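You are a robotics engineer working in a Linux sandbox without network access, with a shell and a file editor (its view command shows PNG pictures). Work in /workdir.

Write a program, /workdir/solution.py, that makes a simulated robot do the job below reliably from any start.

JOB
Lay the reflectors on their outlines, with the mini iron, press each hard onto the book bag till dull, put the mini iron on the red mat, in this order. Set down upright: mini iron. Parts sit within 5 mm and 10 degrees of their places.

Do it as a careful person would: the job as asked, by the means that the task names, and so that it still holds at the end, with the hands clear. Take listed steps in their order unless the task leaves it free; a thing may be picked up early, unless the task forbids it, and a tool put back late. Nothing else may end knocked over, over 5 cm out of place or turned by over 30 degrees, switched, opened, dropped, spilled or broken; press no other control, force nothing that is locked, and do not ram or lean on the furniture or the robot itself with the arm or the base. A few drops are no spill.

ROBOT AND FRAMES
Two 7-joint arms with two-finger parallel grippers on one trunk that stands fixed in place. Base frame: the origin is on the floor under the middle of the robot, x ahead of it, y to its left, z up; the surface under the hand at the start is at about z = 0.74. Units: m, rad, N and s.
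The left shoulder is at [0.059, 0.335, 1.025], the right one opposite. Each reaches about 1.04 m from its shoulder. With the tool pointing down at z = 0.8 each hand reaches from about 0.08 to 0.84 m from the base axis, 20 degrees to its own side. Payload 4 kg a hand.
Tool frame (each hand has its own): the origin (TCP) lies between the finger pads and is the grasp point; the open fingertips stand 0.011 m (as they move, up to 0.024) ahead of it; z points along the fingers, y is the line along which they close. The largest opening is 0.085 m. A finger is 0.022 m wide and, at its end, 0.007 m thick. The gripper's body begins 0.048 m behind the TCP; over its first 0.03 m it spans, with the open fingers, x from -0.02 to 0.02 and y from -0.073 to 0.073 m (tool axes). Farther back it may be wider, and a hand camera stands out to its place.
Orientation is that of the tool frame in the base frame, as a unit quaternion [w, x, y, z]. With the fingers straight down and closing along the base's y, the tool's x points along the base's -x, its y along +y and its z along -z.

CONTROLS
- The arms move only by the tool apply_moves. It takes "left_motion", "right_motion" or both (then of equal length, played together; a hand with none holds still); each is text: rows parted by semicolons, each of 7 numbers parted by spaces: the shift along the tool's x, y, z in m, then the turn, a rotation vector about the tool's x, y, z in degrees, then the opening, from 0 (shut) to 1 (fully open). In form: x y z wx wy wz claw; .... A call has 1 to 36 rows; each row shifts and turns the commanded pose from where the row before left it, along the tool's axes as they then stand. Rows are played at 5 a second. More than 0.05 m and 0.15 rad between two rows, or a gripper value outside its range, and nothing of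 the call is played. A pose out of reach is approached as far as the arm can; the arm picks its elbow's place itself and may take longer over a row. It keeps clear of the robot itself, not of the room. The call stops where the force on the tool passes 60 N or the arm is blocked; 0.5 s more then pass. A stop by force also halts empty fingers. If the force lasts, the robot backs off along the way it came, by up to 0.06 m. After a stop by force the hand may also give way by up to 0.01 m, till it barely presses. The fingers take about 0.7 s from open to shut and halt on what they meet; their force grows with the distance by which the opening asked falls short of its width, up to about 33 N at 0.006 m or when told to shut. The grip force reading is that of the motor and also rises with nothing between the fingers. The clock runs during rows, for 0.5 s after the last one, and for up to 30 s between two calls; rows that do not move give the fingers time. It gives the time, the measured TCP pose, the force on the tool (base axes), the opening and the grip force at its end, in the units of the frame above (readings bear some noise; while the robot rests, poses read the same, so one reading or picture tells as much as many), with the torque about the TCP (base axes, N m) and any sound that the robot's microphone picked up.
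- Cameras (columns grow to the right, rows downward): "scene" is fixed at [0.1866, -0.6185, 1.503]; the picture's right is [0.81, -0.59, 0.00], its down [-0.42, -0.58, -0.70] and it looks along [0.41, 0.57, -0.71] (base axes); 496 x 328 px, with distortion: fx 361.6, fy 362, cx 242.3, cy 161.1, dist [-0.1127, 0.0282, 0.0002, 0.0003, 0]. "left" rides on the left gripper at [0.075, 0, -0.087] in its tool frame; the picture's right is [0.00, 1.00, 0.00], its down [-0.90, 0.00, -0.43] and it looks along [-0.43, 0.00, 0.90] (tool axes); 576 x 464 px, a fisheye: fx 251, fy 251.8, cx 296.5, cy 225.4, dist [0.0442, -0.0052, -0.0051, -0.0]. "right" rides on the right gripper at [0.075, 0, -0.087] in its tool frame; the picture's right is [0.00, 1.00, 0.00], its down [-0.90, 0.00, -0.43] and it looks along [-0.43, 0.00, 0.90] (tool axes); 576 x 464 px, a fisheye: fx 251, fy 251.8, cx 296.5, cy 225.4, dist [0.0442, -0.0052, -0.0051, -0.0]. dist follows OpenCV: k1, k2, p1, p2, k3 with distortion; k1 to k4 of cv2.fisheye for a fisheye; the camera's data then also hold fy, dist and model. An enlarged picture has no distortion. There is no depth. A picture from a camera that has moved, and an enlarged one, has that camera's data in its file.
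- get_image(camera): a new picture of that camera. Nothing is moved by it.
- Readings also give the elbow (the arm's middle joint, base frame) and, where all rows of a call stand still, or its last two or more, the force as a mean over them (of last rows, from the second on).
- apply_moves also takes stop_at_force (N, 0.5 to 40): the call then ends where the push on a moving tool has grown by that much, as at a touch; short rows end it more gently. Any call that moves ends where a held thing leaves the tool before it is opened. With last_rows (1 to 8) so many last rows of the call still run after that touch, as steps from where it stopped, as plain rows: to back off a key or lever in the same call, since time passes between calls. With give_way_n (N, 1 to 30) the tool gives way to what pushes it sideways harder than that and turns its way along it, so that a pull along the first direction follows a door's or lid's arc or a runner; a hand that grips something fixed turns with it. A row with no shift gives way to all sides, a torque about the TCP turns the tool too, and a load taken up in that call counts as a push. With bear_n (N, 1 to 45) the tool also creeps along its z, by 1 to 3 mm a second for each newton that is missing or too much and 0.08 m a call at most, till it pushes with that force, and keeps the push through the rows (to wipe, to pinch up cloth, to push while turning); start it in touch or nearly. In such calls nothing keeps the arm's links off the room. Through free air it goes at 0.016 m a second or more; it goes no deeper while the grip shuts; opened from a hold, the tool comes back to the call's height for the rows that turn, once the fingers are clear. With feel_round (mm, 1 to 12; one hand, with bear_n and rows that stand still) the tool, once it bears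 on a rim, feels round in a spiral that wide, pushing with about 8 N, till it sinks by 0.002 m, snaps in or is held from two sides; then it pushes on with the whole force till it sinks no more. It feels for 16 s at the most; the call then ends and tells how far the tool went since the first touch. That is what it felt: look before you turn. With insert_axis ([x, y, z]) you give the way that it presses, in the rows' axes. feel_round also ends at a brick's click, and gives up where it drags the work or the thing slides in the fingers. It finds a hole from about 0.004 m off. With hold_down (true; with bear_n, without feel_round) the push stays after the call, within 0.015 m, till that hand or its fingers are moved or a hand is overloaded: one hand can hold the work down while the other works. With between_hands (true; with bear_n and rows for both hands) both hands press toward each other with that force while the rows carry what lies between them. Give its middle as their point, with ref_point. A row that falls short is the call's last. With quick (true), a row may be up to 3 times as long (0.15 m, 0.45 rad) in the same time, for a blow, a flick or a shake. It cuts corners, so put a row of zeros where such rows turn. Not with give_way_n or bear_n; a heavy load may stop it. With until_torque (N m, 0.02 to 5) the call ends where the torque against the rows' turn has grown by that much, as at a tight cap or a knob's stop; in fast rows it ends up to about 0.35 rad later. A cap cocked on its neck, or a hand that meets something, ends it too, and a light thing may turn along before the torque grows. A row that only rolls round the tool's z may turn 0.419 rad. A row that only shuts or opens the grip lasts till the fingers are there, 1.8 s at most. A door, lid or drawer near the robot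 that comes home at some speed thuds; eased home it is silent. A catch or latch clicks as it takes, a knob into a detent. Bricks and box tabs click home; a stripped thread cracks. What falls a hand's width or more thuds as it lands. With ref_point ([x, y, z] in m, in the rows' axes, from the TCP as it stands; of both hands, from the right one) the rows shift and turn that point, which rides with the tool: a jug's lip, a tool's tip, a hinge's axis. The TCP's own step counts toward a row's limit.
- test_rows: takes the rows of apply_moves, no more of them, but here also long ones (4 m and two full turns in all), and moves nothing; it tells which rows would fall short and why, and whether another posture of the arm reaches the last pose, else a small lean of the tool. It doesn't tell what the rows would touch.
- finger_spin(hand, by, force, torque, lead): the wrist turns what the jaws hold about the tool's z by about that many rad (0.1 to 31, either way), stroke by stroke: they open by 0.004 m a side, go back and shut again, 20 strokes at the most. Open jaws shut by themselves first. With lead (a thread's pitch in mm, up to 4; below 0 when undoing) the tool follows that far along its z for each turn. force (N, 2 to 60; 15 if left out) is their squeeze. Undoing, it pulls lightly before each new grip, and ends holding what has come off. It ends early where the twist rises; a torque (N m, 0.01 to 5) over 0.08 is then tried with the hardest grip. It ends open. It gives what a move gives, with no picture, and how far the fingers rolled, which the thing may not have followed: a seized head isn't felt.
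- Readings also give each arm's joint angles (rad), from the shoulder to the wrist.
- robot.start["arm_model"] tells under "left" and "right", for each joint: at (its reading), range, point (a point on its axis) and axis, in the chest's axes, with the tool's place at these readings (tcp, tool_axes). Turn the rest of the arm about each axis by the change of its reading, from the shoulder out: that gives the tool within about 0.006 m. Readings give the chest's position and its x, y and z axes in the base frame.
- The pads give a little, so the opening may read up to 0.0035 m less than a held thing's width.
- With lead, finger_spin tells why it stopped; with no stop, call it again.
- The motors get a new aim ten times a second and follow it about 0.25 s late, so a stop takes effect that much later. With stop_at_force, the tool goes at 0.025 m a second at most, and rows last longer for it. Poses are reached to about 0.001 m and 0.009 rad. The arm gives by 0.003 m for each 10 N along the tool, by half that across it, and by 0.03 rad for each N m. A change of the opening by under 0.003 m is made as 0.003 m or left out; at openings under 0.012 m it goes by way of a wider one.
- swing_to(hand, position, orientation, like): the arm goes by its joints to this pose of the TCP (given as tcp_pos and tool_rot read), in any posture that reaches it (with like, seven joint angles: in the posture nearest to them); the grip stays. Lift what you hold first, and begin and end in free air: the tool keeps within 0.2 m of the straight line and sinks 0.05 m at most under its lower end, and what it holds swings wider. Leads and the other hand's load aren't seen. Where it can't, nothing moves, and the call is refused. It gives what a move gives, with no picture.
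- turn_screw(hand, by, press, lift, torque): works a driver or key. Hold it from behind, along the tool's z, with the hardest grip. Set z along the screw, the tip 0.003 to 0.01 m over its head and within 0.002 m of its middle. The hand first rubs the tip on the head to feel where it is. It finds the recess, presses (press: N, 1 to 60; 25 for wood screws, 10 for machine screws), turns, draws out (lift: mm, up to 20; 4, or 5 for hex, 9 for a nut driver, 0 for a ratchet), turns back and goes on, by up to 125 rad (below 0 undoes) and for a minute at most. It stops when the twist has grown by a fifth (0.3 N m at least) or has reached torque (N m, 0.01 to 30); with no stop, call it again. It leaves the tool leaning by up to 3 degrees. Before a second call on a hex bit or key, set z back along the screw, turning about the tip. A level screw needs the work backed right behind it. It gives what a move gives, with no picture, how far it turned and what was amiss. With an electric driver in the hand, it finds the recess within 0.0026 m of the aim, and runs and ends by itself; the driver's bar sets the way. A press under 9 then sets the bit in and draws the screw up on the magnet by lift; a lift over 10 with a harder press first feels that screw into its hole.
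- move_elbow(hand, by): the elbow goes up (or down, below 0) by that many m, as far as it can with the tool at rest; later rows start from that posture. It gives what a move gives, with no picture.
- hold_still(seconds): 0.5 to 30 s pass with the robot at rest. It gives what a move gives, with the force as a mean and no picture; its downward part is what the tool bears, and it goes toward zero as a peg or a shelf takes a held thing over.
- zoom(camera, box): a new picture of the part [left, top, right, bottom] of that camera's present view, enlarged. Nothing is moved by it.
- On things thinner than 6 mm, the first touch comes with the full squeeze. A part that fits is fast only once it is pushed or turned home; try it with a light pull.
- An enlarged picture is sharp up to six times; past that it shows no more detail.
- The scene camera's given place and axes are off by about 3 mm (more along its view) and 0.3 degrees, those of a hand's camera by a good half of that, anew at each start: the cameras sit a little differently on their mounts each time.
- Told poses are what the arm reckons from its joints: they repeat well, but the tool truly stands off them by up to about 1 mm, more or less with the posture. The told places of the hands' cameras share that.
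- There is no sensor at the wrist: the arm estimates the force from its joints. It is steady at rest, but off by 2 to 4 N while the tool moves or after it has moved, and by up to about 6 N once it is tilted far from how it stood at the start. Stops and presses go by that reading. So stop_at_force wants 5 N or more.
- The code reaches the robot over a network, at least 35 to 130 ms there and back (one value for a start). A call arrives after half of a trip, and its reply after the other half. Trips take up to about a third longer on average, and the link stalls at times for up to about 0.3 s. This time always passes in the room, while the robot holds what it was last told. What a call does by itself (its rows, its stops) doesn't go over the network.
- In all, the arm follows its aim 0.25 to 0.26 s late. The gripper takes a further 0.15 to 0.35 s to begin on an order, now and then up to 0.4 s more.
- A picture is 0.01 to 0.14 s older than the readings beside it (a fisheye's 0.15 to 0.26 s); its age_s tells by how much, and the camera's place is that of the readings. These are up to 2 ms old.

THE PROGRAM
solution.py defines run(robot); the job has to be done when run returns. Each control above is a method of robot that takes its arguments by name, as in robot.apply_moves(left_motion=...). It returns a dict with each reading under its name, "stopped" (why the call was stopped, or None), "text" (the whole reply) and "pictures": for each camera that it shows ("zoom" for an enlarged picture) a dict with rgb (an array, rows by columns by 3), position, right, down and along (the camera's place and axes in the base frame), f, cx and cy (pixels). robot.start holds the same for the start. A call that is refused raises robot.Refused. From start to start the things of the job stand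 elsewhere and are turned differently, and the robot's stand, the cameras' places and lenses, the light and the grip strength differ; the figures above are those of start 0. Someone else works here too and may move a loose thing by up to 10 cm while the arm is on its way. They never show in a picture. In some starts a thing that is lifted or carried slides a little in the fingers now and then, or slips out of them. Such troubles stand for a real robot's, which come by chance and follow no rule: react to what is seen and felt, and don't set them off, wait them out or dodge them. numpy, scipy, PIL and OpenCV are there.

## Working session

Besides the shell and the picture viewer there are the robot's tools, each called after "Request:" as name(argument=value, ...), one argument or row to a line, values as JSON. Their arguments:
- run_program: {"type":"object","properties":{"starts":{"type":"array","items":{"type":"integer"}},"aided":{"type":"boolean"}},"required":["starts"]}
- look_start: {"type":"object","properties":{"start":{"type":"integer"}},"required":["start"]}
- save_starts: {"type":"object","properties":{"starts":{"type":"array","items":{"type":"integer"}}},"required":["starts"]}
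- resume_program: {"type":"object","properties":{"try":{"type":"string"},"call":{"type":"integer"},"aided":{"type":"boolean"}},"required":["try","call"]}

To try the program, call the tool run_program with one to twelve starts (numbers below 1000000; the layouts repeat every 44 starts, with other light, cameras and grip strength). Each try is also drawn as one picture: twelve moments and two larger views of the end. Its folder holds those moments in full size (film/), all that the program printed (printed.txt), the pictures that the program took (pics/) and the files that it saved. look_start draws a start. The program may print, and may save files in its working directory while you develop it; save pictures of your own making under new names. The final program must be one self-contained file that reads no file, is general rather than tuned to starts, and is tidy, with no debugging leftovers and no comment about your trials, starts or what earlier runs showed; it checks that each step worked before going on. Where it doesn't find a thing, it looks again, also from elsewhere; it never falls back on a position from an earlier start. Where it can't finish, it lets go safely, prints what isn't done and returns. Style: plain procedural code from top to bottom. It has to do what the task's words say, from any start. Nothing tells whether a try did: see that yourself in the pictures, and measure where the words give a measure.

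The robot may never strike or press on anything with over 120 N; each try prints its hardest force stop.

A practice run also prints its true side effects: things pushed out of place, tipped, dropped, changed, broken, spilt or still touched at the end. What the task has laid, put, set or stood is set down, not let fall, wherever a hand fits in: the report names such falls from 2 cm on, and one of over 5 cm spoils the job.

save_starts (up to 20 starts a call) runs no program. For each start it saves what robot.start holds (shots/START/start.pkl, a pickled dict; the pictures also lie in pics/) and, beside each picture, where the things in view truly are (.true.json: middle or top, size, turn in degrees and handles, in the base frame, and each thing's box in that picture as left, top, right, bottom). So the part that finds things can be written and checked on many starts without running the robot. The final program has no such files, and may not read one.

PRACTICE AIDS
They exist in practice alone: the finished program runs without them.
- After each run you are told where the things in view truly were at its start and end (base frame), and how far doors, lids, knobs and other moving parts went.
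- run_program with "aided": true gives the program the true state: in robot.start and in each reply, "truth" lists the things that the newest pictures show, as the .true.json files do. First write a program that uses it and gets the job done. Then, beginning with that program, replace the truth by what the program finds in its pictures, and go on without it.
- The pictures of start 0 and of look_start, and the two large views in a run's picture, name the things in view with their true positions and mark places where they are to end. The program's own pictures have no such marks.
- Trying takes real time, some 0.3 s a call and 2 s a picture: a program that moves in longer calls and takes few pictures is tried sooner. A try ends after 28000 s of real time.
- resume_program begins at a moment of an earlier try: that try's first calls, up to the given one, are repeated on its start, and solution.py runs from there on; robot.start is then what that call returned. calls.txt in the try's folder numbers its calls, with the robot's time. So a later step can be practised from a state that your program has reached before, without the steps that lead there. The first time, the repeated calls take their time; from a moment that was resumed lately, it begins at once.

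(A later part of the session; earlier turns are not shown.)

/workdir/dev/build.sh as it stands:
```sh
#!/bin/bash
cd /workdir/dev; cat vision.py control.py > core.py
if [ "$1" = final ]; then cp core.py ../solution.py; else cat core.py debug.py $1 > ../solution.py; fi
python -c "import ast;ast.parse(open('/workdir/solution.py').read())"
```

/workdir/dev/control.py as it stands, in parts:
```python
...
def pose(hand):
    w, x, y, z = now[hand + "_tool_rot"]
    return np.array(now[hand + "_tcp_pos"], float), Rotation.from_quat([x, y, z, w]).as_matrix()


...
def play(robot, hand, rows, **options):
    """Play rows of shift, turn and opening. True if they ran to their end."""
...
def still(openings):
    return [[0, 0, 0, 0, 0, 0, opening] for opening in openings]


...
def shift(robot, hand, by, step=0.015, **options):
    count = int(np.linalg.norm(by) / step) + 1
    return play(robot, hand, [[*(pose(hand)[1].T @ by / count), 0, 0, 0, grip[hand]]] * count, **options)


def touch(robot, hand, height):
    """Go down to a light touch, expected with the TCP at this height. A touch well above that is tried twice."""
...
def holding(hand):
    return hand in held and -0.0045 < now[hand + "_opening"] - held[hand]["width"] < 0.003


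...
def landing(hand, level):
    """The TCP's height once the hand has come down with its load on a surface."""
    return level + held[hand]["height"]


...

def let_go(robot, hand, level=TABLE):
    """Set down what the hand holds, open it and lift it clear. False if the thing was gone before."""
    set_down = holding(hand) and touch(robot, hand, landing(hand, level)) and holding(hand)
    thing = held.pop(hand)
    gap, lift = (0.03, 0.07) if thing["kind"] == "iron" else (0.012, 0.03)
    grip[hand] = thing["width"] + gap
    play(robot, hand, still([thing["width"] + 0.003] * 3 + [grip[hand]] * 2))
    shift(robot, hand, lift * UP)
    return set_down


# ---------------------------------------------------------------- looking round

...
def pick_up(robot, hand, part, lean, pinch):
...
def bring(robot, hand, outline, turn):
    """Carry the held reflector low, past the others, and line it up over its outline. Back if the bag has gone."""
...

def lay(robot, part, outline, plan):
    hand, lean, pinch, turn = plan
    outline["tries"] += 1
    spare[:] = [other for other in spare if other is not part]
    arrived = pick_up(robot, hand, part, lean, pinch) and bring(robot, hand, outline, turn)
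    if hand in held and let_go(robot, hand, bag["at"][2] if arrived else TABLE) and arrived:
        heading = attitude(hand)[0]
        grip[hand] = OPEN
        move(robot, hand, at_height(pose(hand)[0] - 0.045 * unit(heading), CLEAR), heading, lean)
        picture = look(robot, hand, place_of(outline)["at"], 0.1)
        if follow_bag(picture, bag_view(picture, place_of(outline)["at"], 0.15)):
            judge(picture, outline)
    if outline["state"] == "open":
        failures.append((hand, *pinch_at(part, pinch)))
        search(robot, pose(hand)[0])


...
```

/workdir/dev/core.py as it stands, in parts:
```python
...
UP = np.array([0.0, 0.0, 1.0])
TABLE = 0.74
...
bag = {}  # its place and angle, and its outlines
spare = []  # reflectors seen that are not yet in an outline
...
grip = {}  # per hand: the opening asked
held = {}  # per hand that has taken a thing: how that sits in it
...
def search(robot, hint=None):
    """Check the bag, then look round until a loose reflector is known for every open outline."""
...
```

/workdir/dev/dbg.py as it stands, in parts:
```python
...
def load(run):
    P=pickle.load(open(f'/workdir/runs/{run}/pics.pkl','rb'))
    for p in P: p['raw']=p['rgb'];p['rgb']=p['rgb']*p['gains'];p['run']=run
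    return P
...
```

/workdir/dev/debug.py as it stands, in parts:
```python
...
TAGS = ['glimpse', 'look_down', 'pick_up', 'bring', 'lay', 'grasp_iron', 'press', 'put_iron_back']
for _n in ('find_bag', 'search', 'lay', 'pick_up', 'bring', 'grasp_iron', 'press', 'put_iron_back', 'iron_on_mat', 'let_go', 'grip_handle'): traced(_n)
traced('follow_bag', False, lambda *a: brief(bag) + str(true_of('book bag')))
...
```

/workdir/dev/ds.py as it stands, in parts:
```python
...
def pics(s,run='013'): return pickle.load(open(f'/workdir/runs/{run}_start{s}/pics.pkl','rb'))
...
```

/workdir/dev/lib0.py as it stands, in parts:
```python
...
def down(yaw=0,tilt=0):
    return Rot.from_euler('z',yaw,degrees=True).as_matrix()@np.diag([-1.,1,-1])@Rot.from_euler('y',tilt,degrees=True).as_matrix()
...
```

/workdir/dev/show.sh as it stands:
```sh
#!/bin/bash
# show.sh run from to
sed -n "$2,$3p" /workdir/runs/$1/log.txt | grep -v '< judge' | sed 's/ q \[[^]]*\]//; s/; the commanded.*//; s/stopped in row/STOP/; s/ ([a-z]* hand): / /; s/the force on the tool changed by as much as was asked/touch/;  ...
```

```bash
cd /workdir/dev; python - <<'E'
s=open('control.py').read()
old=s[s.index('def let_go('):s.index('# ---------------------------------------------------------------- looking round')]
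new='''def release(robot, hand):
    """Open a hand and lift it clear. False if its load was gone before."""
    was_there = holding(hand)
    thing = held.pop(hand)
    gap, lift = (0.03, 0.07) if thing["kind"] == "iron" else (0.012, 0.03)
    grip[hand] = thing["width"] + gap
    play(robot, hand, still([thing["width"] + 0.003] * 3 + [grip[hand]] * 2))
    shift(robot, hand, lift * UP)
    return was_there


def let_go(robot, hand, level=TABLE):
    """Set down what a hand holds, by touch. True if that worked."""
    landed = holding(hand) and touch(robot, hand, landing(hand, level))
    return release(robot, hand) and landed


'''
s=s.replace(old,new)
old2='''def lay(robot, part, outline, plan):
    hand, lean, pinch, turn = plan
    outline["tries"] += 1
    spare[:] = [other for other in spare if other is not part]
    arrived = pick_up(robot, hand, part, lean, pinch) and bring(robot, hand, outline, turn)
    if hand in held and let_go(robot, hand, bag["at"][2] if arrived else TABLE) and arrived:
'''
new2='''def put_on_bag(robot, hand):
    """Set the held reflector down. False if it was gone before.

    Pushed against the bag, the fingertips can snap shut over a reflector that they hold by the very tips.
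    So they feel the bag once, and from then on stop just short of it.
    """
    if "felt" in bag:
        shift(robot, hand, (landing(hand, bag["felt"]) + 0.002 - pose(hand)[0][2]) * UP, 0.005)
    elif touch(robot, hand, landing(hand, bag["at"][2])):
        level = pose(hand)[0][2] - held[hand]["height"]
        if level < bag["at"][2] + 0.004:
            bag["felt"] = level
    return release(robot, hand)


def lay(robot, part, outline, plan):
    hand, lean, pinch, turn = plan
    outline["tries"] += 1
    spare[:] = [other for other in spare if other is not part]
    arrived = pick_up(robot, hand, part, lean, pinch) and bring(robot, hand, outline, turn)
    if hand in held and not arrived:
        let_go(robot, hand)
    if arrived and put_on_bag(robot, hand):
'''
assert old2 in s
s=s.replace(old2,new2)
open('control.py','w').write(s)
d=open('debug.py').read()
d=d.replace("'let_go', 'grip_handle')","'let_go', 'put_on_bag', 'grip_handle')")
open('debug.py','w').write(d)
E
diff control_026.py control.py; ./build.sh inj4.py; cat inj4.py | head -60; grep -h "> let_go" ../runs/02[2-5]*/log.txt | grep -o "0\.7[67][0-9]*" | sort -n | sed -n '1p;3p;$p'
```

```text
184,186c184,186
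< def let_go(robot, hand, level=TABLE):
<     """Set down what the hand holds, open it and lift it clear. False if the thing was gone before."""
<     set_down = holding(hand) and touch(robot, hand, landing(hand, level)) and holding(hand)
---
> def release(robot, hand):
>     """Open a hand and lift it clear. False if its load was gone before."""
>     was_there = holding(hand)
192c192,198
<     return set_down
---
>     return was_there
> 
> 
> def let_go(robot, hand, level=TABLE):
>     """Set down what a hand holds, by touch. True if that worked."""
>     landed = holding(hand) and touch(robot, hand, landing(hand, level))
>     return release(robot, hand) and landed
462a469,483
> def put_on_bag(robot, hand):
>     """Set the held reflector down. False if it was gone before.
> 
>     Pushed against the bag, the fingertips can snap shut over a reflector that they hold by the very tips.
>     So they feel the bag once, and from then on stop just short of it.
>     """
>     if "felt" in bag:
>         shift(robot, hand, (landing(hand, bag["felt"]) + 0.002 - pose(hand)[0][2]) * UP, 0.005)
>     elif touch(robot, hand, landing(hand, bag["at"][2])):
>         level = pose(hand)[0][2] - held[hand]["height"]
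>         if level < bag["at"][2] + 0.004:
>             bag["felt"] = level
>     return release(robot, hand)
> 
> 
468c489,491
<     if hand in held and let_go(robot, hand, bag["at"][2] if arrived else TABLE) and arrived:
---
>     if hand in held and not arrived:
>         let_go(robot, hand)
>     if arrived and put_on_bag(robot, hand):

# ---- fault injection: reflectors dropped in the carry, or set down somewhere else
RNG = [None]; COUNT = {'drop': 0, 'moved': 0}
_play = play
def play(robot, hand, rows, **opt):
    stack = [f.name for f in traceback.extract_stack()]
    if hand in held and holding(hand) and 'carry' in stack and 'misplace' not in stack and held[hand]['kind'] != 'iron' and len(rows) > 4 and COUNT['drop'] < 4 and RNG[0].random() < 0.3:
        k = RNG[0].integers(0, len(rows) - 2); COUNT['drop'] += 1
        if k: _play(robot, hand, rows[:k])
        log('TROUBLE drop', brief(in_hand(hand)))
        _play(robot, hand, still([held[hand]['width'] + 0.008] * 4))
        _play(robot, hand, still([grip[hand]] * 3))
        return False
    return _play(robot, hand, rows, **opt)
_bring = bring
def misplace(robot, hand):
    t = in_hand(hand)
    for _ in range(100):
        to = t['at'] + RNG[0].uniform(0.04, 0.1) * unit(RNG[0].uniform(0, 360)); h = attitude(hand)[0] + RNG[0].uniform(-40, 40)
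        if all(apart(to, o['at']) > 0.075 for o in other_reflectors()) and to[0] < bag['at'][0] + 0.13 and abs(to[1] - bag['at'][1]) > 0.19 and reaches(hand, to + 0.02 * UP, h, held[hand]['lean']): break
    else: return False
    log('TROUBLE moved', t['kind'], to); COUNT['moved'] += 1
    carry(robot, hand, at_height(to, bag['at'][2]), h, LOW)
    return True
def bring(robot, hand, outline, turn):
    if COUNT['moved'] < 2 and RNG[0].random() < 0.3 and misplace(robot, hand): return False
    return _bring(robot, hand, outline, turn)
_run2 = run
def run(robot):
    RNG[0] = np.random.default_rng(int(robot.start['pictures']['scene']['rgb'].sum()))
    _run2(robot)

# ---- fault injection: stale beliefs
STALE = {}
def stale(thing, tag, p, most=1):
    if STALE.get(tag, 0) < most and RNG[0].random() < p:
        STALE[tag] = STALE.get(tag, 0) + 1
        d = RNG[0].uniform(0.02, 0.1) * unit(RNG[0].uniform(0, 360)); a = RNG[0].uniform(-15, 15)
        thing['at'] = thing['at'] + d; thing['angle'] += a
        log('TROUBLE stale', tag, d[:2].round(3), round(a))
_bring3, _press, _plan_iron, _put, _pick = bring, press, plan_iron, put_iron_back, pick_up
def bring(robot, hand, outline, turn):
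    stale(bag, 'bag-bring', 0.25, 2); return _bring3(robot, hand, outline, turn)
def press(robot, hand, outline, way):
    stale(bag, 'bag-press', 0.25, 2); return _press(robot, hand, outline, way)
def plan_iron():
    stale(iron, 'iron', 0.7); return _plan_iron()
def put_iron_back(robot):
    stale(mat, 'mat', 0.9); return _put(robot)
def pick_up(robot, hand, part, lean, pinch):
    stale(part, 'part', 0.0, 2); return _pick(robot, hand, part, lean, pinch)
_run3 = run
def run(robot):
    RNG[0] = np.random.default_rng(int(robot.start['pictures']['scene']['rgb'].sum()))
    _run3(robot)
0.7624
0.7628
0.7712
```

```bash
cd /workdir/dev; ./build.sh inj1.py; cat ev.py | head -40
```

```text
import sys,glob,re,numpy as np,pickle
for d in sorted(glob.glob(f'/workdir/runs/{sys.argv[1]}_start*'),key=lambda d:int(d.split('start')[-1])):
    L=open(d+'/log.txt').read().split('\n')
    ev=[]
    for i,l in enumerate(L):
        if re.search(r'< (pick_up|bring|press|follow_bag|let_go|iron_on_mat|put_iron_back|find_bag) False',l) or re.search(r'< (find_again|find_iron|find_mat|learn_bag|plan_iron) None',l): ev.append(f"{i+1}:{l.split('<')[1].strip()[:22].strip()}")
        elif '#' in l and 'stopped' in l and not ('stop_at_force' in l and 'force on the to' in l): ev.append(f"{i+1}:STOP "+l.split('):')[-1].strip()[:28]+('(bear)' if 'bear_n' in l else ''))
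        elif 'TROUBLE' in l: ev.append(f"{i+1}:{l.strip()[:60]}")
    J=[re.search(r'<O (\w+) .*?\] (\w+) t(\d+) p(\d+) miss ([\d.]+) shine ([\d.]+)',l).groups() for l in L if '< judge' in l]
    last=J[-8:]
    br=[float(j[5]) for j in J if j[3]=='0' and j[1]=='laid'];du=[float(j[5]) for j in J if j[1]=='dull']
    n=lambda s:sum(s in l for l in L)
    print(d.split('/')[-1],''.join(j[1][0] for j in last),'miss',max(float(j[4]) for j in last),f"bright {min(br,default=0)} dull {max(du,default=0)}",'lays',n('> lay '),'press',n('> press'),'grasp',n('> grasp_iron'),'seat',n('> grip_handle'),'swing',n(' swing '),'|',open(d+'/printed.txt').read().strip()[:14])
    if ev: print('     ',' ; '.join(ev))
```

Request:
run_program(
  starts=[206,72,80,84,86,70,75,68],
  aided=true,
)

```text
start 206: the program ran to its end; ended at 626 s after 314 calls; force stops 0; side effects: none; picture: runs/034_start206/film.png
truly, at the start (base frame, m): book bag middle [0.654, -0.03, 0.756], turned -90.0 degrees; reflective chevron middle [0.657, 0.333, 0.757], turned -90.0 degrees; reflective chevron middle [0.657, 0.265, 0.757], turned -90.0 degrees; reflective chevron middle [0.657, 0.197, 0.757], turned -90.0 degrees; reflective dot middle [0.572, 0.31, 0.757], turned -90.0 degrees; reflective dot middle [0.572, 0.22, 0.757], turned -90.0 degrees; reflective bar middle [0.747, 0.333, 0.757], turned -90.0 degrees; reflective bar middle [0.747, 0.265, 0.757], turned -90.0 degrees; reflective bar middle [0.747, 0.197, 0.757], turned -90.0 degrees; mini iron middle [0.641, -0.32, 0.792], turned 0.0 degrees; red mat top [0.637, -0.32, 0.754], turned 0.0 degrees; mini iron slider middle [0.681, -0.32, 0.792], slid to 0.011 (shut 0.0, open 0.011); red mat middle [0.637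, -0.32, 0.751], turned 0.0 degrees
truly, at the end (base frame, m): book bag middle [0.656, -0.028, 0.756], turned -90.0 degrees; reflective chevron middle [0.669, 0.025, 0.766], turned -90.0 degrees; reflective chevron middle [0.669, -0.029, 0.766], turned -90.0 degrees; reflective chevron middle [0.67, -0.083, 0.766], turned -89.0 degrees; reflective dot middle [0.669, 0.086, 0.766], turned -30.0 degrees; reflective dot middle [0.669, -0.144, 0.766], turned -60.0 degrees; reflective bar middle [0.59, 0.067, 0.766], turned 0.0 degrees; reflective bar middle [0.59, -0.029, 0.766], turned 0.0 degrees; reflective bar middle [0.59, -0.124, 0.766], turned -178.0 degrees; mini iron middle [0.638, -0.32, 0.792], turned 0.0 degrees; red mat top [0.638, -0.32, 0.754], turned 0.0 degrees; red mat middle [0.638, -0.32, 0.751], turned 0.0 degrees; mini iron slider middle [0.678, -0.32, 0.792], slid to 0.011 (shut 0.0, open 0.011)
truly, parts that move: mini iron slider slides from 0 (shut) to 11 (open) mm: 11 at the start, 11 to 11 on the way, 11 at the end
All reflectors are pressed on, and the iron is on its mat.

start 72: the program ran to its end; ended at 857 s after 433 calls; force stops 0; side effects: none; picture: runs/034_start72/film.png
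truly, at the start (base frame, m): book bag middle [0.654, -0.03, 0.756], turned -90.0 degrees; reflective chevron middle [0.657, 0.333, 0.757], turned -90.0 degrees; reflective chevron middle [0.657, 0.265, 0.757], turned -90.0 degrees; reflective chevron middle [0.657, 0.197, 0.757], turned -90.0 degrees; reflective dot middle [0.572, 0.31, 0.757], turned -90.0 degrees; reflective dot middle [0.572, 0.22, 0.757], turned -90.0 degrees; reflective bar middle [0.747, 0.333, 0.757], turned -90.0 degrees; reflective bar middle [0.747, 0.265, 0.757], turned -90.0 degrees; reflective bar middle [0.747, 0.197, 0.757], turned -90.0 degrees; mini iron middle [0.641, -0.32, 0.792], turned 0.0 degrees; red mat top [0.637, -0.32, 0.754], turned 0.0 degrees; mini iron slider middle [0.681, -0.32, 0.792], slid to 0.011 (shut 0.0, open 0.011); reflector board middle [0.657, -0.03, 0.748], turned -90.0 degrees; red mat middle [0.637, -0.32, 0.751], turned 0.0 degrees
truly, at the end (base frame, m): book bag middle [0.657, -0.028, 0.756], turned -90.0 degrees; reflective chevron middle [0.669, -0.083, 0.766], turned -90.0 degrees; reflective chevron middle [0.671, -0.027, 0.766], turned -90.0 degrees; reflective chevron middle [0.669, 0.027, 0.766], turned -90.0 degrees; reflective dot middle [0.668, 0.087, 0.766], turned -7.0 degrees; reflective dot middle [0.669, -0.143, 0.766], turned -60.0 degrees; reflective bar middle [0.589, 0.067, 0.766], turned 0.0 degrees; reflective bar middle [0.589, -0.028, 0.766], turned 0.0 degrees; reflective bar middle [0.59, -0.123, 0.766], turned -180.0 degrees; mini iron middle [0.639, -0.319, 0.792], turned -1.0 degrees; red mat top [0.638, -0.32, 0.754], turned 0.0 degrees; red mat middle [0.638, -0.32, 0.751], turned 0.0 degrees; mini iron slider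 middle [0.679, -0.319, 0.792], slid to 0.011 (shut 0.0, open 0.011)
truly, parts that move: mini iron slider slides from 0 (shut) to 11 (open) mm: 11 at the start, 11 to 11 on the way, 11 at the end
All reflectors are pressed on, and the iron is on its mat.

start 80: the program ran to its end; ended at 776 s after 376 calls; force stops 0; side effects: none; picture: runs/034_start80/film.png
truly, at the start (base frame, m): book bag middle [0.604, -0.03, 0.756], turned -90.0 degrees; reflective chevron middle [0.607, 0.333, 0.757], turned -90.0 degrees; reflective chevron middle [0.607, 0.265, 0.757], turned -90.0 degrees; reflective chevron middle [0.607, 0.197, 0.757], turned -90.0 degrees; reflective dot middle [0.522, 0.31, 0.757], turned -90.0 degrees; reflective dot middle [0.522, 0.22, 0.757], turned -90.0 degrees; reflective bar middle [0.697, 0.333, 0.757], turned -90.0 degrees; reflective bar middle [0.697, 0.265, 0.757], turned -90.0 degrees; reflective bar middle [0.697, 0.197, 0.757], turned -90.0 degrees; mini iron middle [0.591, -0.32, 0.792], turned 0.0 degrees; red mat top [0.587, -0.32, 0.754], turned 0.0 degrees; mini iron slider middle [0.631, -0.32, 0.792], slid to 0.011 (shut 0.0, open 0.011); red mat middle [0.587, -0.32, 0.751], turned 0.0 degrees; reflector board middle [0.607, -0.03, 0.748], turned -90.0 degrees
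truly, at the end (base frame, m): book bag middle [0.606, -0.028, 0.756], turned -90.0 degrees; reflective chevron middle [0.619, 0.027, 0.766], turned -90.0 degrees; reflective chevron middle [0.62, -0.028, 0.766], turned -90.0 degrees; reflective chevron middle [0.619, -0.084, 0.766], turned -90.0 degrees; reflective dot middle [0.618, 0.087, 0.766], turned -31.0 degrees; reflective dot middle [0.619, -0.143, 0.766], turned -120.0 degrees; reflective bar middle [0.54, 0.067, 0.766], turned 0.0 degrees; reflective bar middle [0.539, -0.123, 0.766], turned 179.0 degrees; reflective bar middle [0.539, -0.028, 0.766], turned 180.0 degrees; mini iron middle [0.586, -0.32, 0.792], turned 0.0 degrees; red mat top [0.588, -0.32, 0.754], turned 0.0 degrees; mini iron slider middle [0.626, -0.32, 0.792], slid to 0.011 (shut 0.0, open 0.011); red mat middle [0.588, -0.32, 0.751], turned 0.0 degrees
truly, parts that move: mini iron slider slides from 0 (shut) to 11 (open) mm: 11 at the start, 11 to 11 on the way, 11 at the end
All reflectors are pressed on, and the iron is on its mat.

start 84: the program ran to its end; ended at 716 s after 368 calls; force stops 0; side effects: none; picture: runs/034_start84/film.png
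truly, at the start (base frame, m): book bag middle [0.604, -0.03, 0.756], turned -90.0 degrees; reflective chevron middle [0.607, 0.333, 0.757], turned -90.0 degrees; reflective chevron middle [0.607, 0.265, 0.757], turned -90.0 degrees; reflective chevron middle [0.607, 0.197, 0.757], turned -90.0 degrees; reflective dot middle [0.522, 0.31, 0.757], turned -90.0 degrees; reflective dot middle [0.522, 0.22, 0.757], turned -90.0 degrees; reflective bar middle [0.697, 0.333, 0.757], turned -90.0 degrees; reflective bar middle [0.697, 0.265, 0.757], turned -90.0 degrees; reflective bar middle [0.697, 0.197, 0.757], turned -90.0 degrees; mini iron middle [0.591, -0.32, 0.792], turned 0.0 degrees; red mat top [0.587, -0.32, 0.754], turned 0.0 degrees; mini iron slider middle [0.631, -0.32, 0.792], slid to 0.011 (shut 0.0, open 0.011); red mat middle [0.587, -0.32, 0.751], turned 0.0 degrees; reflector board middle [0.607, -0.03, 0.748], turned -90.0 degrees
truly, at the end (base frame, m): book bag middle [0.607, -0.028, 0.756], turned -90.0 degrees; reflective chevron middle [0.62, -0.028, 0.766], turned -90.0 degrees; reflective chevron middle [0.621, 0.026, 0.766], turned -94.0 degrees; reflective chevron middle [0.62, -0.084, 0.766], turned -90.0 degrees; reflective dot middle [0.619, 0.088, 0.766], turned 33.0 degrees; reflective dot middle [0.62, -0.144, 0.766], turned -59.0 degrees; reflective bar middle [0.539, 0.066, 0.766], turned 1.0 degrees; reflective bar middle [0.54, -0.029, 0.766], turned 0.0 degrees; reflective bar middle [0.54, -0.123, 0.766], turned 179.0 degrees; mini iron middle [0.589, -0.319, 0.792], turned 0.0 degrees; red mat top [0.588, -0.32, 0.754], turned 0.0 degrees; mini iron slider middle [0.629, -0.319, 0.792], slid to 0.011 (shut 0.0, open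 0.011); red mat middle [0.588, -0.32, 0.751], turned 0.0 degrees
truly, parts that move: mini iron slider slides from 0 (shut) to 11 (open) mm: 11 at the start, 11 to 11 on the way, 11 at the end
All reflectors are pressed on, and the iron is on its mat.

start 86: the program ran to its end; ended at 808 s after 385 calls; force stops 1, the hardest at 60 N; side effects: none; picture: runs/034_start86/film.png
truly, at the start (base frame, m): book bag middle [0.604, -0.03, 0.756], turned -90.0 degrees; reflective chevron middle [0.607, 0.333, 0.757], turned -90.0 degrees; reflective chevron middle [0.607, 0.265, 0.757], turned -90.0 degrees; reflective chevron middle [0.607, 0.197, 0.757], turned -90.0 degrees; reflective dot middle [0.522, 0.31, 0.757], turned -90.0 degrees; reflective dot middle [0.522, 0.22, 0.757], turned -90.0 degrees; reflective bar middle [0.697, 0.333, 0.757], turned -90.0 degrees; reflective bar middle [0.697, 0.265, 0.757], turned -90.0 degrees; reflective bar middle [0.697, 0.197, 0.757], turned -90.0 degrees; mini iron middle [0.591, -0.32, 0.792], turned 0.0 degrees; red mat top [0.587, -0.32, 0.754], turned 0.0 degrees; mini iron slider middle [0.631, -0.32, 0.792], slid to 0.011 (shut 0.0, open 0.011); reflector board middle [0.607, -0.03, 0.748], turned -90.0 degrees; red mat middle [0.587, -0.32, 0.751], turned 0.0 degrees; reflector leaflet middle [0.874, -0.03, 0.873], turned -90.0 degrees
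truly, at the end (base frame, m): book bag middle [0.606, -0.028, 0.756], turned -90.0 degrees; reflective chevron middle [0.619, 0.026, 0.766], turned -90.0 degrees; reflective chevron middle [0.619, -0.029, 0.766], turned -90.0 degrees; reflective chevron middle [0.619, -0.083, 0.766], turned -90.0 degrees; reflective dot middle [0.619, 0.087, 0.766], turned -30.0 degrees; reflective dot middle [0.62, -0.144, 0.766], turned -60.0 degrees; reflective bar middle [0.54, -0.029, 0.766], turned 1.0 degrees; reflective bar middle [0.539, 0.068, 0.766], turned 0.0 degrees; reflective bar middle [0.539, -0.123, 0.766], turned 0.0 degrees; mini iron middle [0.587, -0.319, 0.792], turned 0.0 degrees; red mat top [0.588, -0.319, 0.754], turned 0.0 degrees; mini iron slider middle [0.628, -0.319, 0.792], slid to 0.011 (shut 0.0, open 0.011); red mat middle [0.588, -0.319, 0.751], turned 0.0 degrees
truly, parts that move: mini iron slider slides from 0 (shut) to 11 (open) mm: 11 at the start, 11 to 11 on the way, 11 at the end
All reflectors are pressed on, and the iron is on its mat.

start 70: the program ran to its end; ended at 1560 s after 625 calls; force stops 0; side effects: none; picture: runs/034_start70/film.png
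truly, at the start (base frame, m): book bag middle [0.654, -0.13, 0.756], turned -90.0 degrees; reflective chevron middle [0.657, 0.233, 0.757], turned -90.0 degrees; reflective chevron middle [0.657, 0.165, 0.757], turned -90.0 degrees; reflective chevron middle [0.657, 0.097, 0.757], turned -90.0 degrees; reflective dot middle [0.572, 0.21, 0.757], turned -90.0 degrees; reflective dot middle [0.572, 0.12, 0.757], turned -90.0 degrees; reflective bar middle [0.747, 0.233, 0.757], turned -90.0 degrees; reflective bar middle [0.747, 0.165, 0.757], turned -90.0 degrees; reflective bar middle [0.747, 0.097, 0.757], turned -90.0 degrees; mini iron middle [0.641, -0.42, 0.792], turned 0.0 degrees; red mat top [0.637, -0.42, 0.754], turned 0.0 degrees; mini iron slider middle [0.681, -0.42, 0.792], slid to 0.011 (shut 0.0, open 0.011); red mat middle [0.637, -0.42, 0.751], turned 0.0 degrees; reflector board middle [0.657, -0.13, 0.748], turned -90.0 degrees
truly, at the end (base frame, m): book bag middle [0.657, -0.129, 0.756], turned -90.0 degrees; reflective chevron middle [0.67, -0.074, 0.766], turned -90.0 degrees; reflective chevron middle [0.67, -0.127, 0.766], turned -90.0 degrees; reflective chevron middle [0.67, -0.183, 0.766], turned -90.0 degrees; reflective dot middle [0.67, -0.014, 0.766], turned -30.0 degrees; reflective dot middle [0.669, -0.244, 0.766], turned 49.0 degrees; reflective bar middle [0.59, -0.128, 0.766], turned 179.0 degrees; reflective bar middle [0.601, 0.114, 0.765], turned -137.0 degrees; reflective bar middle [0.59, -0.224, 0.766], turned 180.0 degrees; mini iron middle [0.637, -0.42, 0.792], turned 0.0 degrees; red mat top [0.638, -0.42, 0.754], turned 0.0 degrees; red mat middle [0.638, -0.42, 0.751], turned 0.0 degrees; mini iron slider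 middle [0.677, -0.42, 0.792], slid to 0.011 (shut 0.0, open 0.011); reflector board middle [0.658, -0.13, 0.748], turned -90.0 degrees
truly, parts that move: mini iron slider slides from 0 (shut) to 11 (open) mm: 11 at the start, 11 to 11 on the way, 11 at the end
Not done: a bar is not in its outline

start 75: the program ran to its end; ended at 787 s after 394 calls; force stops 0; side effects: none; picture: runs/034_start75/film.png
truly, at the start (base frame, m): book bag middle [0.604, -0.03, 0.756], turned -90.0 degrees; reflective chevron middle [0.607, 0.333, 0.757], turned -90.0 degrees; reflective chevron middle [0.607, 0.265, 0.757], turned -90.0 degrees; reflective chevron middle [0.607, 0.197, 0.757], turned -90.0 degrees; reflective dot middle [0.522, 0.31, 0.757], turned -90.0 degrees; reflective dot middle [0.522, 0.22, 0.757], turned -90.0 degrees; reflective bar middle [0.697, 0.333, 0.757], turned -90.0 degrees; reflective bar middle [0.697, 0.265, 0.757], turned -90.0 degrees; reflective bar middle [0.697, 0.197, 0.757], turned -90.0 degrees; mini iron middle [0.591, -0.32, 0.792], turned 0.0 degrees; red mat top [0.587, -0.32, 0.754], turned 0.0 degrees; mini iron slider middle [0.631, -0.32, 0.792], slid to 0.011 (shut 0.0, open 0.011); red mat middle [0.587, -0.32, 0.751], turned 0.0 degrees; reflector board middle [0.607, -0.03, 0.748], turned -90.0 degrees
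truly, at the end (base frame, m): book bag middle [0.606, -0.028, 0.756], turned -90.0 degrees; reflective chevron middle [0.62, 0.026, 0.766], turned -90.0 degrees; reflective chevron middle [0.62, -0.029, 0.766], turned -90.0 degrees; reflective chevron middle [0.62, -0.084, 0.766], turned -89.0 degrees; reflective dot middle [0.618, 0.087, 0.766], turned -10.0 degrees; reflective dot middle [0.619, -0.143, 0.766], turned -67.0 degrees; reflective bar middle [0.54, 0.067, 0.766], turned 0.0 degrees; reflective bar middle [0.54, -0.122, 0.766], turned 179.0 degrees; reflective bar middle [0.54, -0.028, 0.766], turned 180.0 degrees; mini iron middle [0.589, -0.32, 0.792], turned 0.0 degrees; red mat top [0.588, -0.32, 0.754], turned 0.0 degrees; mini iron slider middle [0.629, -0.32, 0.792], slid to 0.011 (shut 0.0, open 0.011); red mat middle [0.588, -0.32, 0.751], turned 0.0 degrees
truly, parts that move: mini iron slider slides from 0 (shut) to 11 (open) mm: 11 at the start, 11 to 11 on the way, 11 at the end
All reflectors are pressed on, and the iron is on its mat.

start 68: the program ran to its end; ended at 853 s after 421 calls; force stops 0; side effects: none; picture: runs/034_start68/film.png
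truly, at the start (base frame, m): book bag middle [0.604, -0.08, 0.756], turned -90.0 degrees; reflective chevron middle [0.607, 0.283, 0.757], turned -90.0 degrees; reflective chevron middle [0.607, 0.215, 0.757], turned -90.0 degrees; reflective chevron middle [0.607, 0.147, 0.757], turned -90.0 degrees; reflective dot middle [0.522, 0.26, 0.757], turned -90.0 degrees; reflective dot middle [0.522, 0.17, 0.757], turned -90.0 degrees; reflective bar middle [0.697, 0.283, 0.757], turned -90.0 degrees; reflective bar middle [0.697, 0.215, 0.757], turned -90.0 degrees; reflective bar middle [0.697, 0.147, 0.757], turned -90.0 degrees; mini iron middle [0.591, -0.37, 0.792], turned 0.0 degrees; red mat top [0.587, -0.37, 0.754], turned 0.0 degrees; mini iron slider middle [0.631, -0.37, 0.792], slid to 0.011 (shut 0.0, open 0.011); red mat middle [0.587, -0.37, 0.751], turned 0.0 degrees; reflector board middle [0.607, -0.08, 0.748], turned -90.0 degrees
truly, at the end (base frame, m): book bag middle [0.607, -0.078, 0.756], turned -90.0 degrees; reflective chevron middle [0.619, -0.078, 0.766], turned -89.0 degrees; reflective chevron middle [0.621, -0.132, 0.766], turned -89.0 degrees; reflective chevron middle [0.622, -0.023, 0.766], turned -89.0 degrees; reflective dot middle [0.619, 0.037, 0.766], turned -24.0 degrees; reflective dot middle [0.619, -0.194, 0.766], turned -150.0 degrees; reflective bar middle [0.54, 0.017, 0.766], turned 0.0 degrees; reflective bar middle [0.54, -0.079, 0.766], turned 0.0 degrees; reflective bar middle [0.54, -0.172, 0.766], turned 180.0 degrees; mini iron middle [0.587, -0.37, 0.792], turned 0.0 degrees; red mat top [0.588, -0.37, 0.754], turned 0.0 degrees; mini iron slider middle [0.628, -0.37, 0.792], slid to 0.011 (shut 0.0,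 open 0.011); red mat middle [0.588, -0.37, 0.751], turned 0.0 degrees; reflector board middle [0.608, -0.08, 0.748], turned -90.0 degrees
truly, parts that move: mini iron slider slides from 0 (shut) to 11 (open) mm: 11 at the start, 11 to 11 on the way, 11 at the end
All reflectors are pressed on, and the iron is on its mat.
```

```bash
cd /workdir/dev; ./build.sh final; python ev.py 034 | grep -v "^  " ; grep -c "put_on_bag False" ../runs/034*/log.txt | tr '\n' ' '; echo; r=034_start86; n=$(grep -n "passed its limit" ../runs/$r/log.txt | cut -d: -f1); ./show.sh $r $((n-7)) $((n+2)) 170; echo; grep -n -E "TROUBLE|> pick_up|< pick_up|find_again" ../runs/034_start70/log.txt | sed 's/  */ /g' | cut -c1-175 | tail -78 | head -60
```

```text
034_start68 dddddddd miss 3.4 bright 1.36 dull 0.73 lays 18 press 8 grasp 1 seat 1 swing 2 | All reflectors
034_start70 dddddodd miss 2.9 bright 1.45 dull 0.73 lays 22 press 7 grasp 1 seat 1 swing 2 | Not done: a ba
034_start72 dddddddd miss 2.8 bright 1.39 dull 0.72 lays 19 press 8 grasp 1 seat 1 swing 2 | All reflectors
034_start75 dddddddd miss 2.1 bright 1.33 dull 0.75 lays 19 press 8 grasp 1 seat 1 swing 2 | All reflectors
034_start80 dddddddd miss 2.9 bright 1.47 dull 0.71 lays 16 press 8 grasp 1 seat 1 swing 2 | All reflectors
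034_start84 dddddddd miss 3.3 bright 1.43 dull 1.43 lays 16 press 8 grasp 1 seat 1 swing 2 | All reflectors
034_start86 dddddddd miss 2.4 bright 1.47 dull 1.5 lays 17 press 8 grasp 1 seat 1 swing 2 | All reflectors
034_start206 dddddddd miss 4.0 bright 1.38 dull 0.69 lays 12 press 8 grasp 1 seat 1 swing 2 | All reflectors
../runs/034_start206/log.txt:0 ../runs/034_start68/log.txt:1 ../runs/034_start70/log.txt:0 ../runs/034_start72/log.txt:0 ../runs/034_start75/log.txt:0 ../runs/034_start80/log.txt:0 ../runs/034_start84/log.txt:0 ../runs/034_start86/log.txt:0 
 > pick_up [, left, <bar [0.5401 0.179 0.7449] 90.3 m0.87>, 0, [0, -0.028, 0.032, 0]]
 # 205 t=417.8 left [0.5411, 0.1411, 0.8792] o 0.0465 F [1.4, 0.7, 1.3] 
 # 206 t=419.4 left [0.5396, 0.1408, 0.7996] o 0.0465 F [0.8, 1.3, 2.1] 
 # 207 zoom pic 40 pick_up
 < find_again <bar [0.5411 0.1806 0.7519] 90.3 m0.87> <bar [0.5401 0.179 0.7449] 90.3 m0.87>([0.541, 0.181, 0.755], 1.0, 18)
 # 208 t=421.0 left [0.5418, 0.1533, 0.7879] o 0.0465 F [0.1, -0.8, 1.5] 
 # 209 t=423.1 left [0.542, 0.1521, 0.7702] o 0.0465 F [-0.2, 2.5, 3.6] {'stop_at_force': 6} STOP 7 touch
 # 210 t=428.0 left [0.5424, 0.1523, 0.7751] o 0.0253 F [0.9, 0.5, 1.2] {'bear_n': 8} STOP 11 the force on the tool passed its limit at 60 N (the readings are from after 
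 # 211 t=429.9 left [0.544, 0.1517, 0.7742] o 0.0255 F [2.5, 0.7, 8.8] {'bear_n': 8} 
 < pick_up False 

32: > pick_up [, right, <chevron [0.6571 0.0968 0.7565] 269.9 m1.00>, 15, [180, -0.0105, 0.056, 0]]
37: < find_again <chevron [0.6586 0.0971 0.759 ] 270.1 m1.00> <chevron [0.6571 0.0968 0.7565] 269.9 m1.00>([0.657, 0.097, 0.757], -90.0, 0)
43: < pick_up True 
63: > pick_up [, left, <chevron [0.6572 0.1652 0.7559] 269.8 m1.00>, 20, [0, -0.0105, 0.056, 0]]
68: < find_again <chevron [0.6571 0.1651 0.7577] 270.0 m1.00> <chevron [0.6572 0.1652 0.7559] 269.8 m1.00>([0.657, 0.165, 0.757], -90.0, 0)
73: < pick_up True 
75: TROUBLE drop <chevron [0.6561 0.1644 0.7869] 270.0 m0.00>
105: > pick_up [, left, <chevron [0.6575 0.1654 0.7578] 270.2 m1.00>, -20, [180, -0.0105, 0.056, 0]]
109: < find_again <chevron [0.657 0.165 0.758] 270.1 m1.00> <chevron [0.6575 0.1654 0.7578] 270.2 m1.00>([0.657, 0.165, 0.757], -90.0, 0)
115: < pick_up True 
135: > pick_up [, left, <chevron [0.657 0.2333 0.7576] 269.9 m1.00>, 10, [0, -0.0105, 0.056, 0]]
140: < find_again <chevron [0.657 0.2329 0.7578] 270.1 m1.00> <chevron [0.657 0.2333 0.7576] 269.9 m1.00>([0.657, 0.233, 0.757], -90.0, 0)
146: < pick_up True 
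147: TROUBLE moved chevron [0.674 0.2899 0.7879]
176: > pick_up [, right, <dot [0.5721 0.1202 0.7589] 90.0 m1.00>, 0, [0, 0, 0.038, 0]]
181: < find_again <dot [0.5738 0.1193 0.7569] 90.0 m1.00> <dot [0.5721 0.1202 0.7589] 90.0 m1.00>([0.572, 0.12, 0.757], -90.0, 0)
186: < pick_up True 
187: TROUBLE moved dot [0.4746 0.1064 0.7862]
216: > pick_up [, right, <dot [0.476 0.1074 0.738 ] 90.0 m1.00>, 0, [0, 0, 0.038, 0]]
221: < find_again <dot [0.4777 0.1062 0.7406] 90.0 m1.00> <dot [0.476 0.1074 0.738 ] 90.0 m1.00>([0.476, 0.108, 0.741], -103.0, 0)
225: < pick_up False 
251: > pick_up [, right, <dot [0.4758 0.1072 0.7376] 90.0 m1.00>, 0, [270, 0, 0.038, 20]]
256: < find_again <dot [0.4747 0.1052 0.7418] 90.0 m0.97> <dot [0.4758 0.1072 0.7376] 90.0 m1.00>([0.476, 0.108, 0.741], -103.0, 0)
261: < pick_up False 
287: > pick_up [, right, <dot [0.4756 0.1065 0.7376] 90.0 m1.00>, 0, [300, 0, 0.038, 20]]
292: < find_again <dot [0.475 0.1041 0.7412] 90.0 m0.72> <dot [0.4756 0.1065 0.7376] 90.0 m1.00>([0.475, 0.107, 0.741], -103.0, 0)
296: < pick_up False 
322: > pick_up [, right, <dot [0.4753 0.1065 0.7376] 90.0 m1.00>, 0, [240, 0, 0.038, 20]]
327: < find_again <dot [0.473 0.105 0.7414] 90.0 m1.00> <dot [0.4753 0.1065 0.7376] 90.0 m1.00>([0.475, 0.107, 0.741], -103.0, 0)
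331: < pick_up False 
357: > pick_up [, right, <dot [0.4754 0.1064 0.7373] 90.0 m1.00>, 0, [90, 0, 0.038, 20]]
362: < find_again <dot [0.4753 0.1085 0.7426] 90.0 m0.85> <dot [0.4754 0.1064 0.7373] 90.0 m1.00>([0.475, 0.107, 0.741], -103.0, 0)
367: < pick_up True 
394: > pick_up [, right, <dot [ 0.643 -0.2592 0.7679] 90.0 m1.00>, 0, [0, 0, 0.038, 0]]
398: < find_again <dot [ 0.6449 -0.2576 0.7679] 90.0 m1.00> <dot [ 0.643 -0.2592 0.7679] 90.0 m1.00>([0.643, -0.257, 0.766], 108.0, 0)
404: < pick_up True 
424: > pick_up [, left, <dot [0.5724 0.2099 0.7577] 90.0 m1.00>, 0, [180, 0, 0.038, 0]]
429: < find_again <dot [0.5723 0.2107 0.7572] 90.1 m1.00> <dot [0.5724 0.2099 0.7577] 90.0 m1.00>([0.572, 0.21, 0.757], -90.0, 0)
435: < pick_up True 
455: > pick_up [, left, <bar [0.7479 0.0969 0.7581] -0.3 m1.00>, 15, [0, -0.028, 0.032, 0]]
459: < find_again <bar [0.7483 0.0967 0.758 ] -0.4 m1.00> <bar [0.7479 0.0969 0.7581] -0.3 m1.00>([0.748, 0.097, 0.757], -90.0, 0)
464: < pick_up True 
467: TROUBLE drop <bar [0.7101 0.0915 0.7844] -23.9 m0.00>
497: > pick_up [, left, <bar [0.7101 0.0926 0.7576] 155.3 m1.00>, 20, [180, 0, 0.032, 15]]
501: < find_again <bar [0.7097 0.0929 0.7578] 155.4 m1.00> <bar [0.7101 0.0926 0.7576] 155.3 m1.00>([0.71, 0.093, 0.757], -115.0, 0)
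506: < pick_up True 
526: > pick_up [, left, <bar [0.7471 0.1649 0.7575] -0.0 m1.00>, 0, [0, -0.028, 0.032, 0]]
530: < find_again <bar [0.7471 0.1651 0.7584] -0.0 m1.00> <bar [0.7471 0.1649 0.7575] -0.0 m1.00>([0.747, 0.165, 0.757], -90.0, 0)
536: < pick_up True 
540: TROUBLE drop <bar [0.5878 0.1169 0.7886] -90.1 m0.00>
570: > pick_up [, left, <bar [0.5913 0.1166 0.7433] 87.1 m0.87>, 0, [180, 0.028, 0.032, 0]]
574: < find_again <bar [0.5917 0.1161 0.7518] 87.2 m0.88> <bar [0.5913 0.1166 0.7433] 87.1 m0.87>([0.592, 0.116, 0.755], 177.0, 17)
578: < pick_up False 
605: > pick_up [, left, <bar [0.5909 0.117 0.7456] 86.2 m0.87>, 0, [180, 0, 0.032, 15]]
609: < find_again <bar [0.5908 0.1172 0.7524] 86.2 m0.90> <bar [0.5909 0.117 0.7456] 86.2 m0.87>([0.591, 0.117, 0.756], 176.0, 17)
613: < pick_up False 
681: > pick_up [, left, <chevron [0.6728 0.2935 0.745 ] 243.4 m0.68>, 10, [0, -0.0105, 0.056, 0]]
685: < find_again <chevron [0.6748 0.2925 0.7421] 245.4 m0.88> <chevron [0.6728 0.2935 0.745 ] 243.4 m0.68>([0.674, 0.292, 0.748], -115.0, 12)
689: < pick_up False 
757: > pick_up [, left, <bar [0.7474 0.2331 0.7589] 0.0 m1.00>, 0, [0, -0.028, 0.032, 0]]
```

```bash
cd /workdir/dev; grep -n -E "> pick_up|< pick_up|find_again" ../runs/034_start70/log.txt | sed 's/  */ /g' | cut -c1-175 | tail -19; ./show.sh 034_start70 609 680 150 | grep -v "follow_bag" | cut -c1-330 | head -16; grep -n "note_spare" ../runs/034_start70/log.txt | cut -c1-260 | tail -8; python - <<'E'
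import pickle,numpy as np
from PIL import Image
P=pickle.load(open('/workdir/runs/034_start70/pics.pkl','rb'))
import re
L=open('/workdir/runs/034_start70/log.txt').read().split('\n')
idx=[int(re.search(r'pic (\d+)',l).group(1)) for l in L[565:660] if ' pic ' in l]
print(idx,len(P))
sel=idx[:5]+[len(P)-3]
W=Image.new('RGB',(1440,960))
for i,k in enumerate(sel): W.paste(Image.fromarray(np.uint8(P[k]['rgb'])).resize((480,480)),((i%3)*480,(i//3)*480))
W.save('/workdir/dev/m70.png')
E
```

```text
578: < pick_up False 
605: > pick_up [, left, <bar [0.5909 0.117 0.7456] 86.2 m0.87>, 0, [180, 0, 0.032, 15]]
609: < find_again <bar [0.5908 0.1172 0.7524] 86.2 m0.90> <bar [0.5909 0.117 0.7456] 86.2 m0.87>([0.591, 0.117, 0.756], 176.0, 17)
613: < pick_up False 
681: > pick_up [, left, <chevron [0.6728 0.2935 0.745 ] 243.4 m0.68>, 10, [0, -0.0105, 0.056, 0]]
685: < find_again <chevron [0.6748 0.2925 0.7421] 245.4 m0.88> <chevron [0.6728 0.2935 0.745 ] 243.4 m0.68>([0.674, 0.292, 0.748], -115.0, 12)
689: < pick_up False 
757: > pick_up [, left, <bar [0.7474 0.2331 0.7589] 0.0 m1.00>, 0, [0, -0.028, 0.032, 0]]
761: < find_again <bar [0.747 0.2332 0.7583] -0.0 m1.00> <bar [0.7474 0.2331 0.7589] 0.0 m1.00>([0.747, 0.233, 0.757], -90.0, 0)
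766: < pick_up True 
786: > pick_up [, left, <chevron [0.6731 0.2935 0.7454] 243.5 m0.68>, -10, [180, -0.0105, 0.056, 0]]
790: < find_again <chevron [0.6735 0.2918 0.7493] 238.2 m0.64> <chevron [0.6731 0.2935 0.7454] 243.5 m0.68>([0.674, 0.292, 0.748], -115.0, 12)
794: < pick_up False 
862: > pick_up [, left, <chevron [0.6732 0.2934 0.7455] 243.3 m0.68>, 10, [90, 0.0064, 0.028, 100]]
866: < find_again <chevron [0.6735 0.2926 0.7473] 243.4 m0.88> <chevron [0.6732 0.2934 0.7455] 243.3 m0.68>([0.674, 0.292, 0.748], -115.0, 12)
870: < pick_up False 
938: > pick_up [, right, <chevron [0.673 0.2938 0.745 ] 243.1 m0.68>, 40, [180, -0.0105, 0.056, 0]]
943: < find_again <chevron [0.6758 0.2901 0.746 ] 245.8 m1.00> <chevron [0.673 0.2938 0.745 ] 243.1 m0.68>([0.674, 0.292, 0.748], -115.0, 12)
948: < pick_up True 
 < find_again <bar [0.5908 0.1172 0.7524] 86.2 m0.90> <bar [0.5909 0.117 0.7456] 86.2 m0.87>([0.591, 0.117, 0.756], 176.0, 17)
 # 292 t=664.5 left [0.5909, 0.1172, 0.7883] o 0.0463 F [-2.2, 1.5, -1.2] 
 # 293 t=666.2 left [0.5911, 0.117, 0.7774] o 0.0463 F [-0.9, 1.7, 0.1] {'stop_at_force': 6} STOP 5 touch
 # 294 t=670.4 left [0.5928, 0.1162, 0.7727] o 0.0252 F [-0.8, 0.8, 6.0] {'bear_n': 8} 
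 < pick_up False 
 > let_go [, left]
 # 295 t=673.2 left [0.593, 0.1165, 0.7728] o 0.0439 F [-1.1, 1.1, -1.0] 
 # 296 t=674.5 left [0.5907, 0.1174, 0.7986] o 0.0445 F [-1.0, 0.6, -0.7] 
 < let_go False 
 > search [, [0.5907 0.1174 0.7986]]
 # 297 t=676.0 left [0.5912, 0.1167, 0.8797] o 0.0445 F [-0.6, 0.8, -0.7] 
 # 298 t=678.8 left [0.4197, 0.3801, 0.98] o 0.0439 F [-2.1, 1.0, -1.6] 
 # 299 t=684.0 right [0.5781, -0.132, 0.9717] o 0.0853 F [-0.9, -0.9, -1.8] 
 # 300 zoom pic 53 look_down
 < note_spare None [<bar [0.7467 0.2329 0.7594] -0.1 m1.00>, <chevron [0.6741 0.2902 0.7456] 245.7 m1.00>]
 # 301 t=690.2 right [0.419, -0.3792, 0.98] o 0.0853 F [0.4, 0.8, -0.5] 
999:  < note_spare None []
1003:  < note_spare None []
1007:  < note_spare None []
1011:  < note_spare None []
1015:  < note_spare None []
1019:  < note_spare None []
1022:  < note_spare None []
1148:< note_spare None []
[49, 50, 51, 52, 53, 54, 55, 56, 57, 58, 59, 60] 141
```

View /workdir/dev/m70.png

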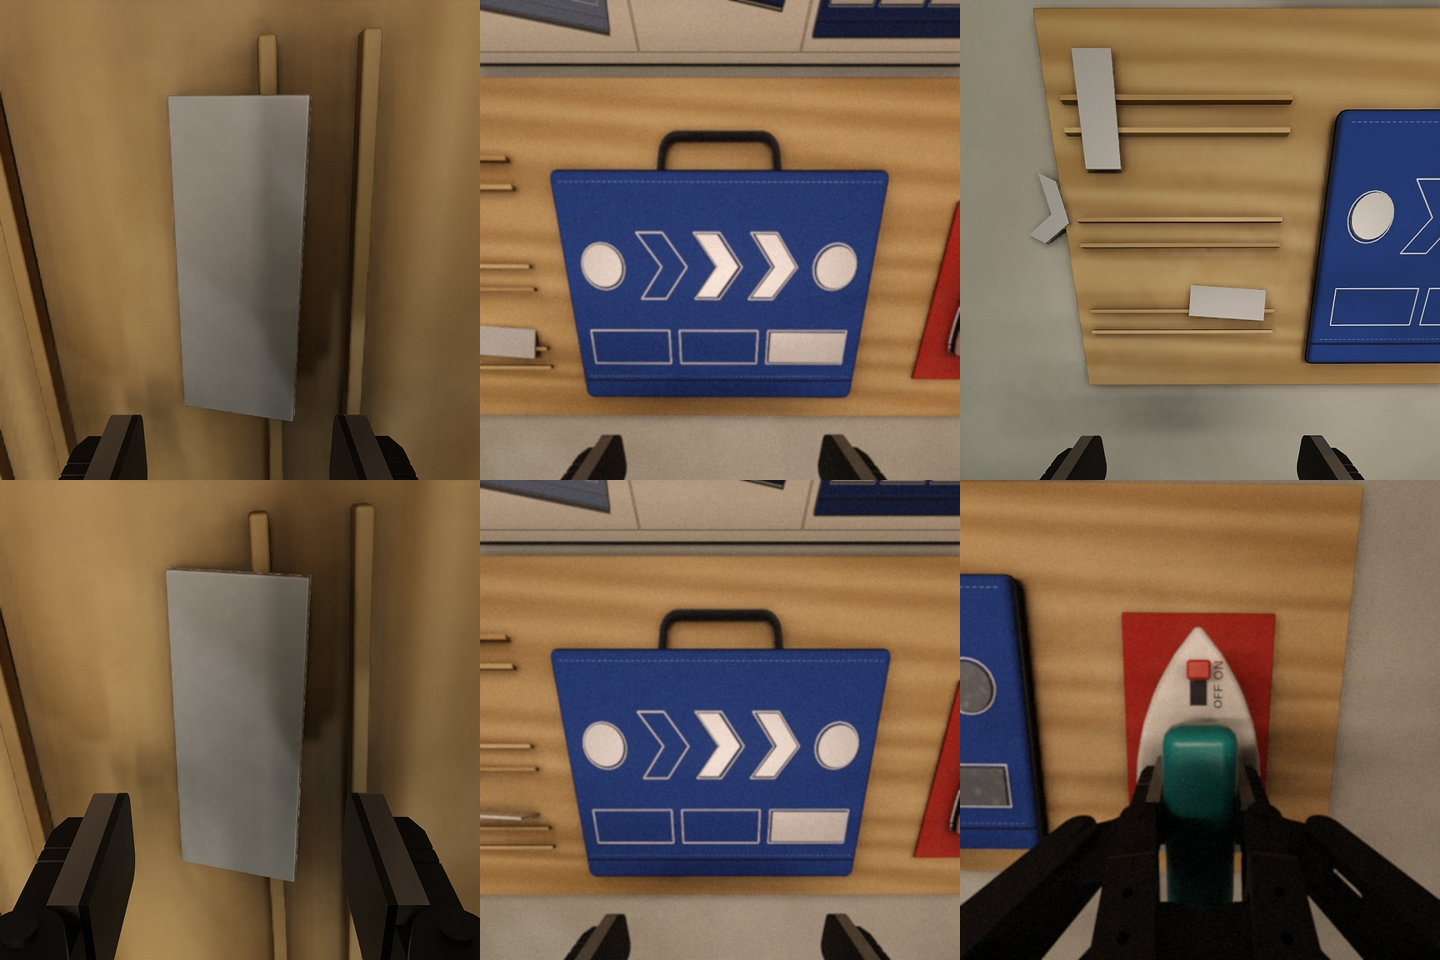

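```bash
cd /workdir/dev; ./build.sh final; cmp core.py ../solution.py && echo same; awk 'length>120' ../solution.py | wc -l; grep -n -i -E "debug|truth|pickle|open\(|TROUBLE" ../solution.py
```

```text
same
0
```

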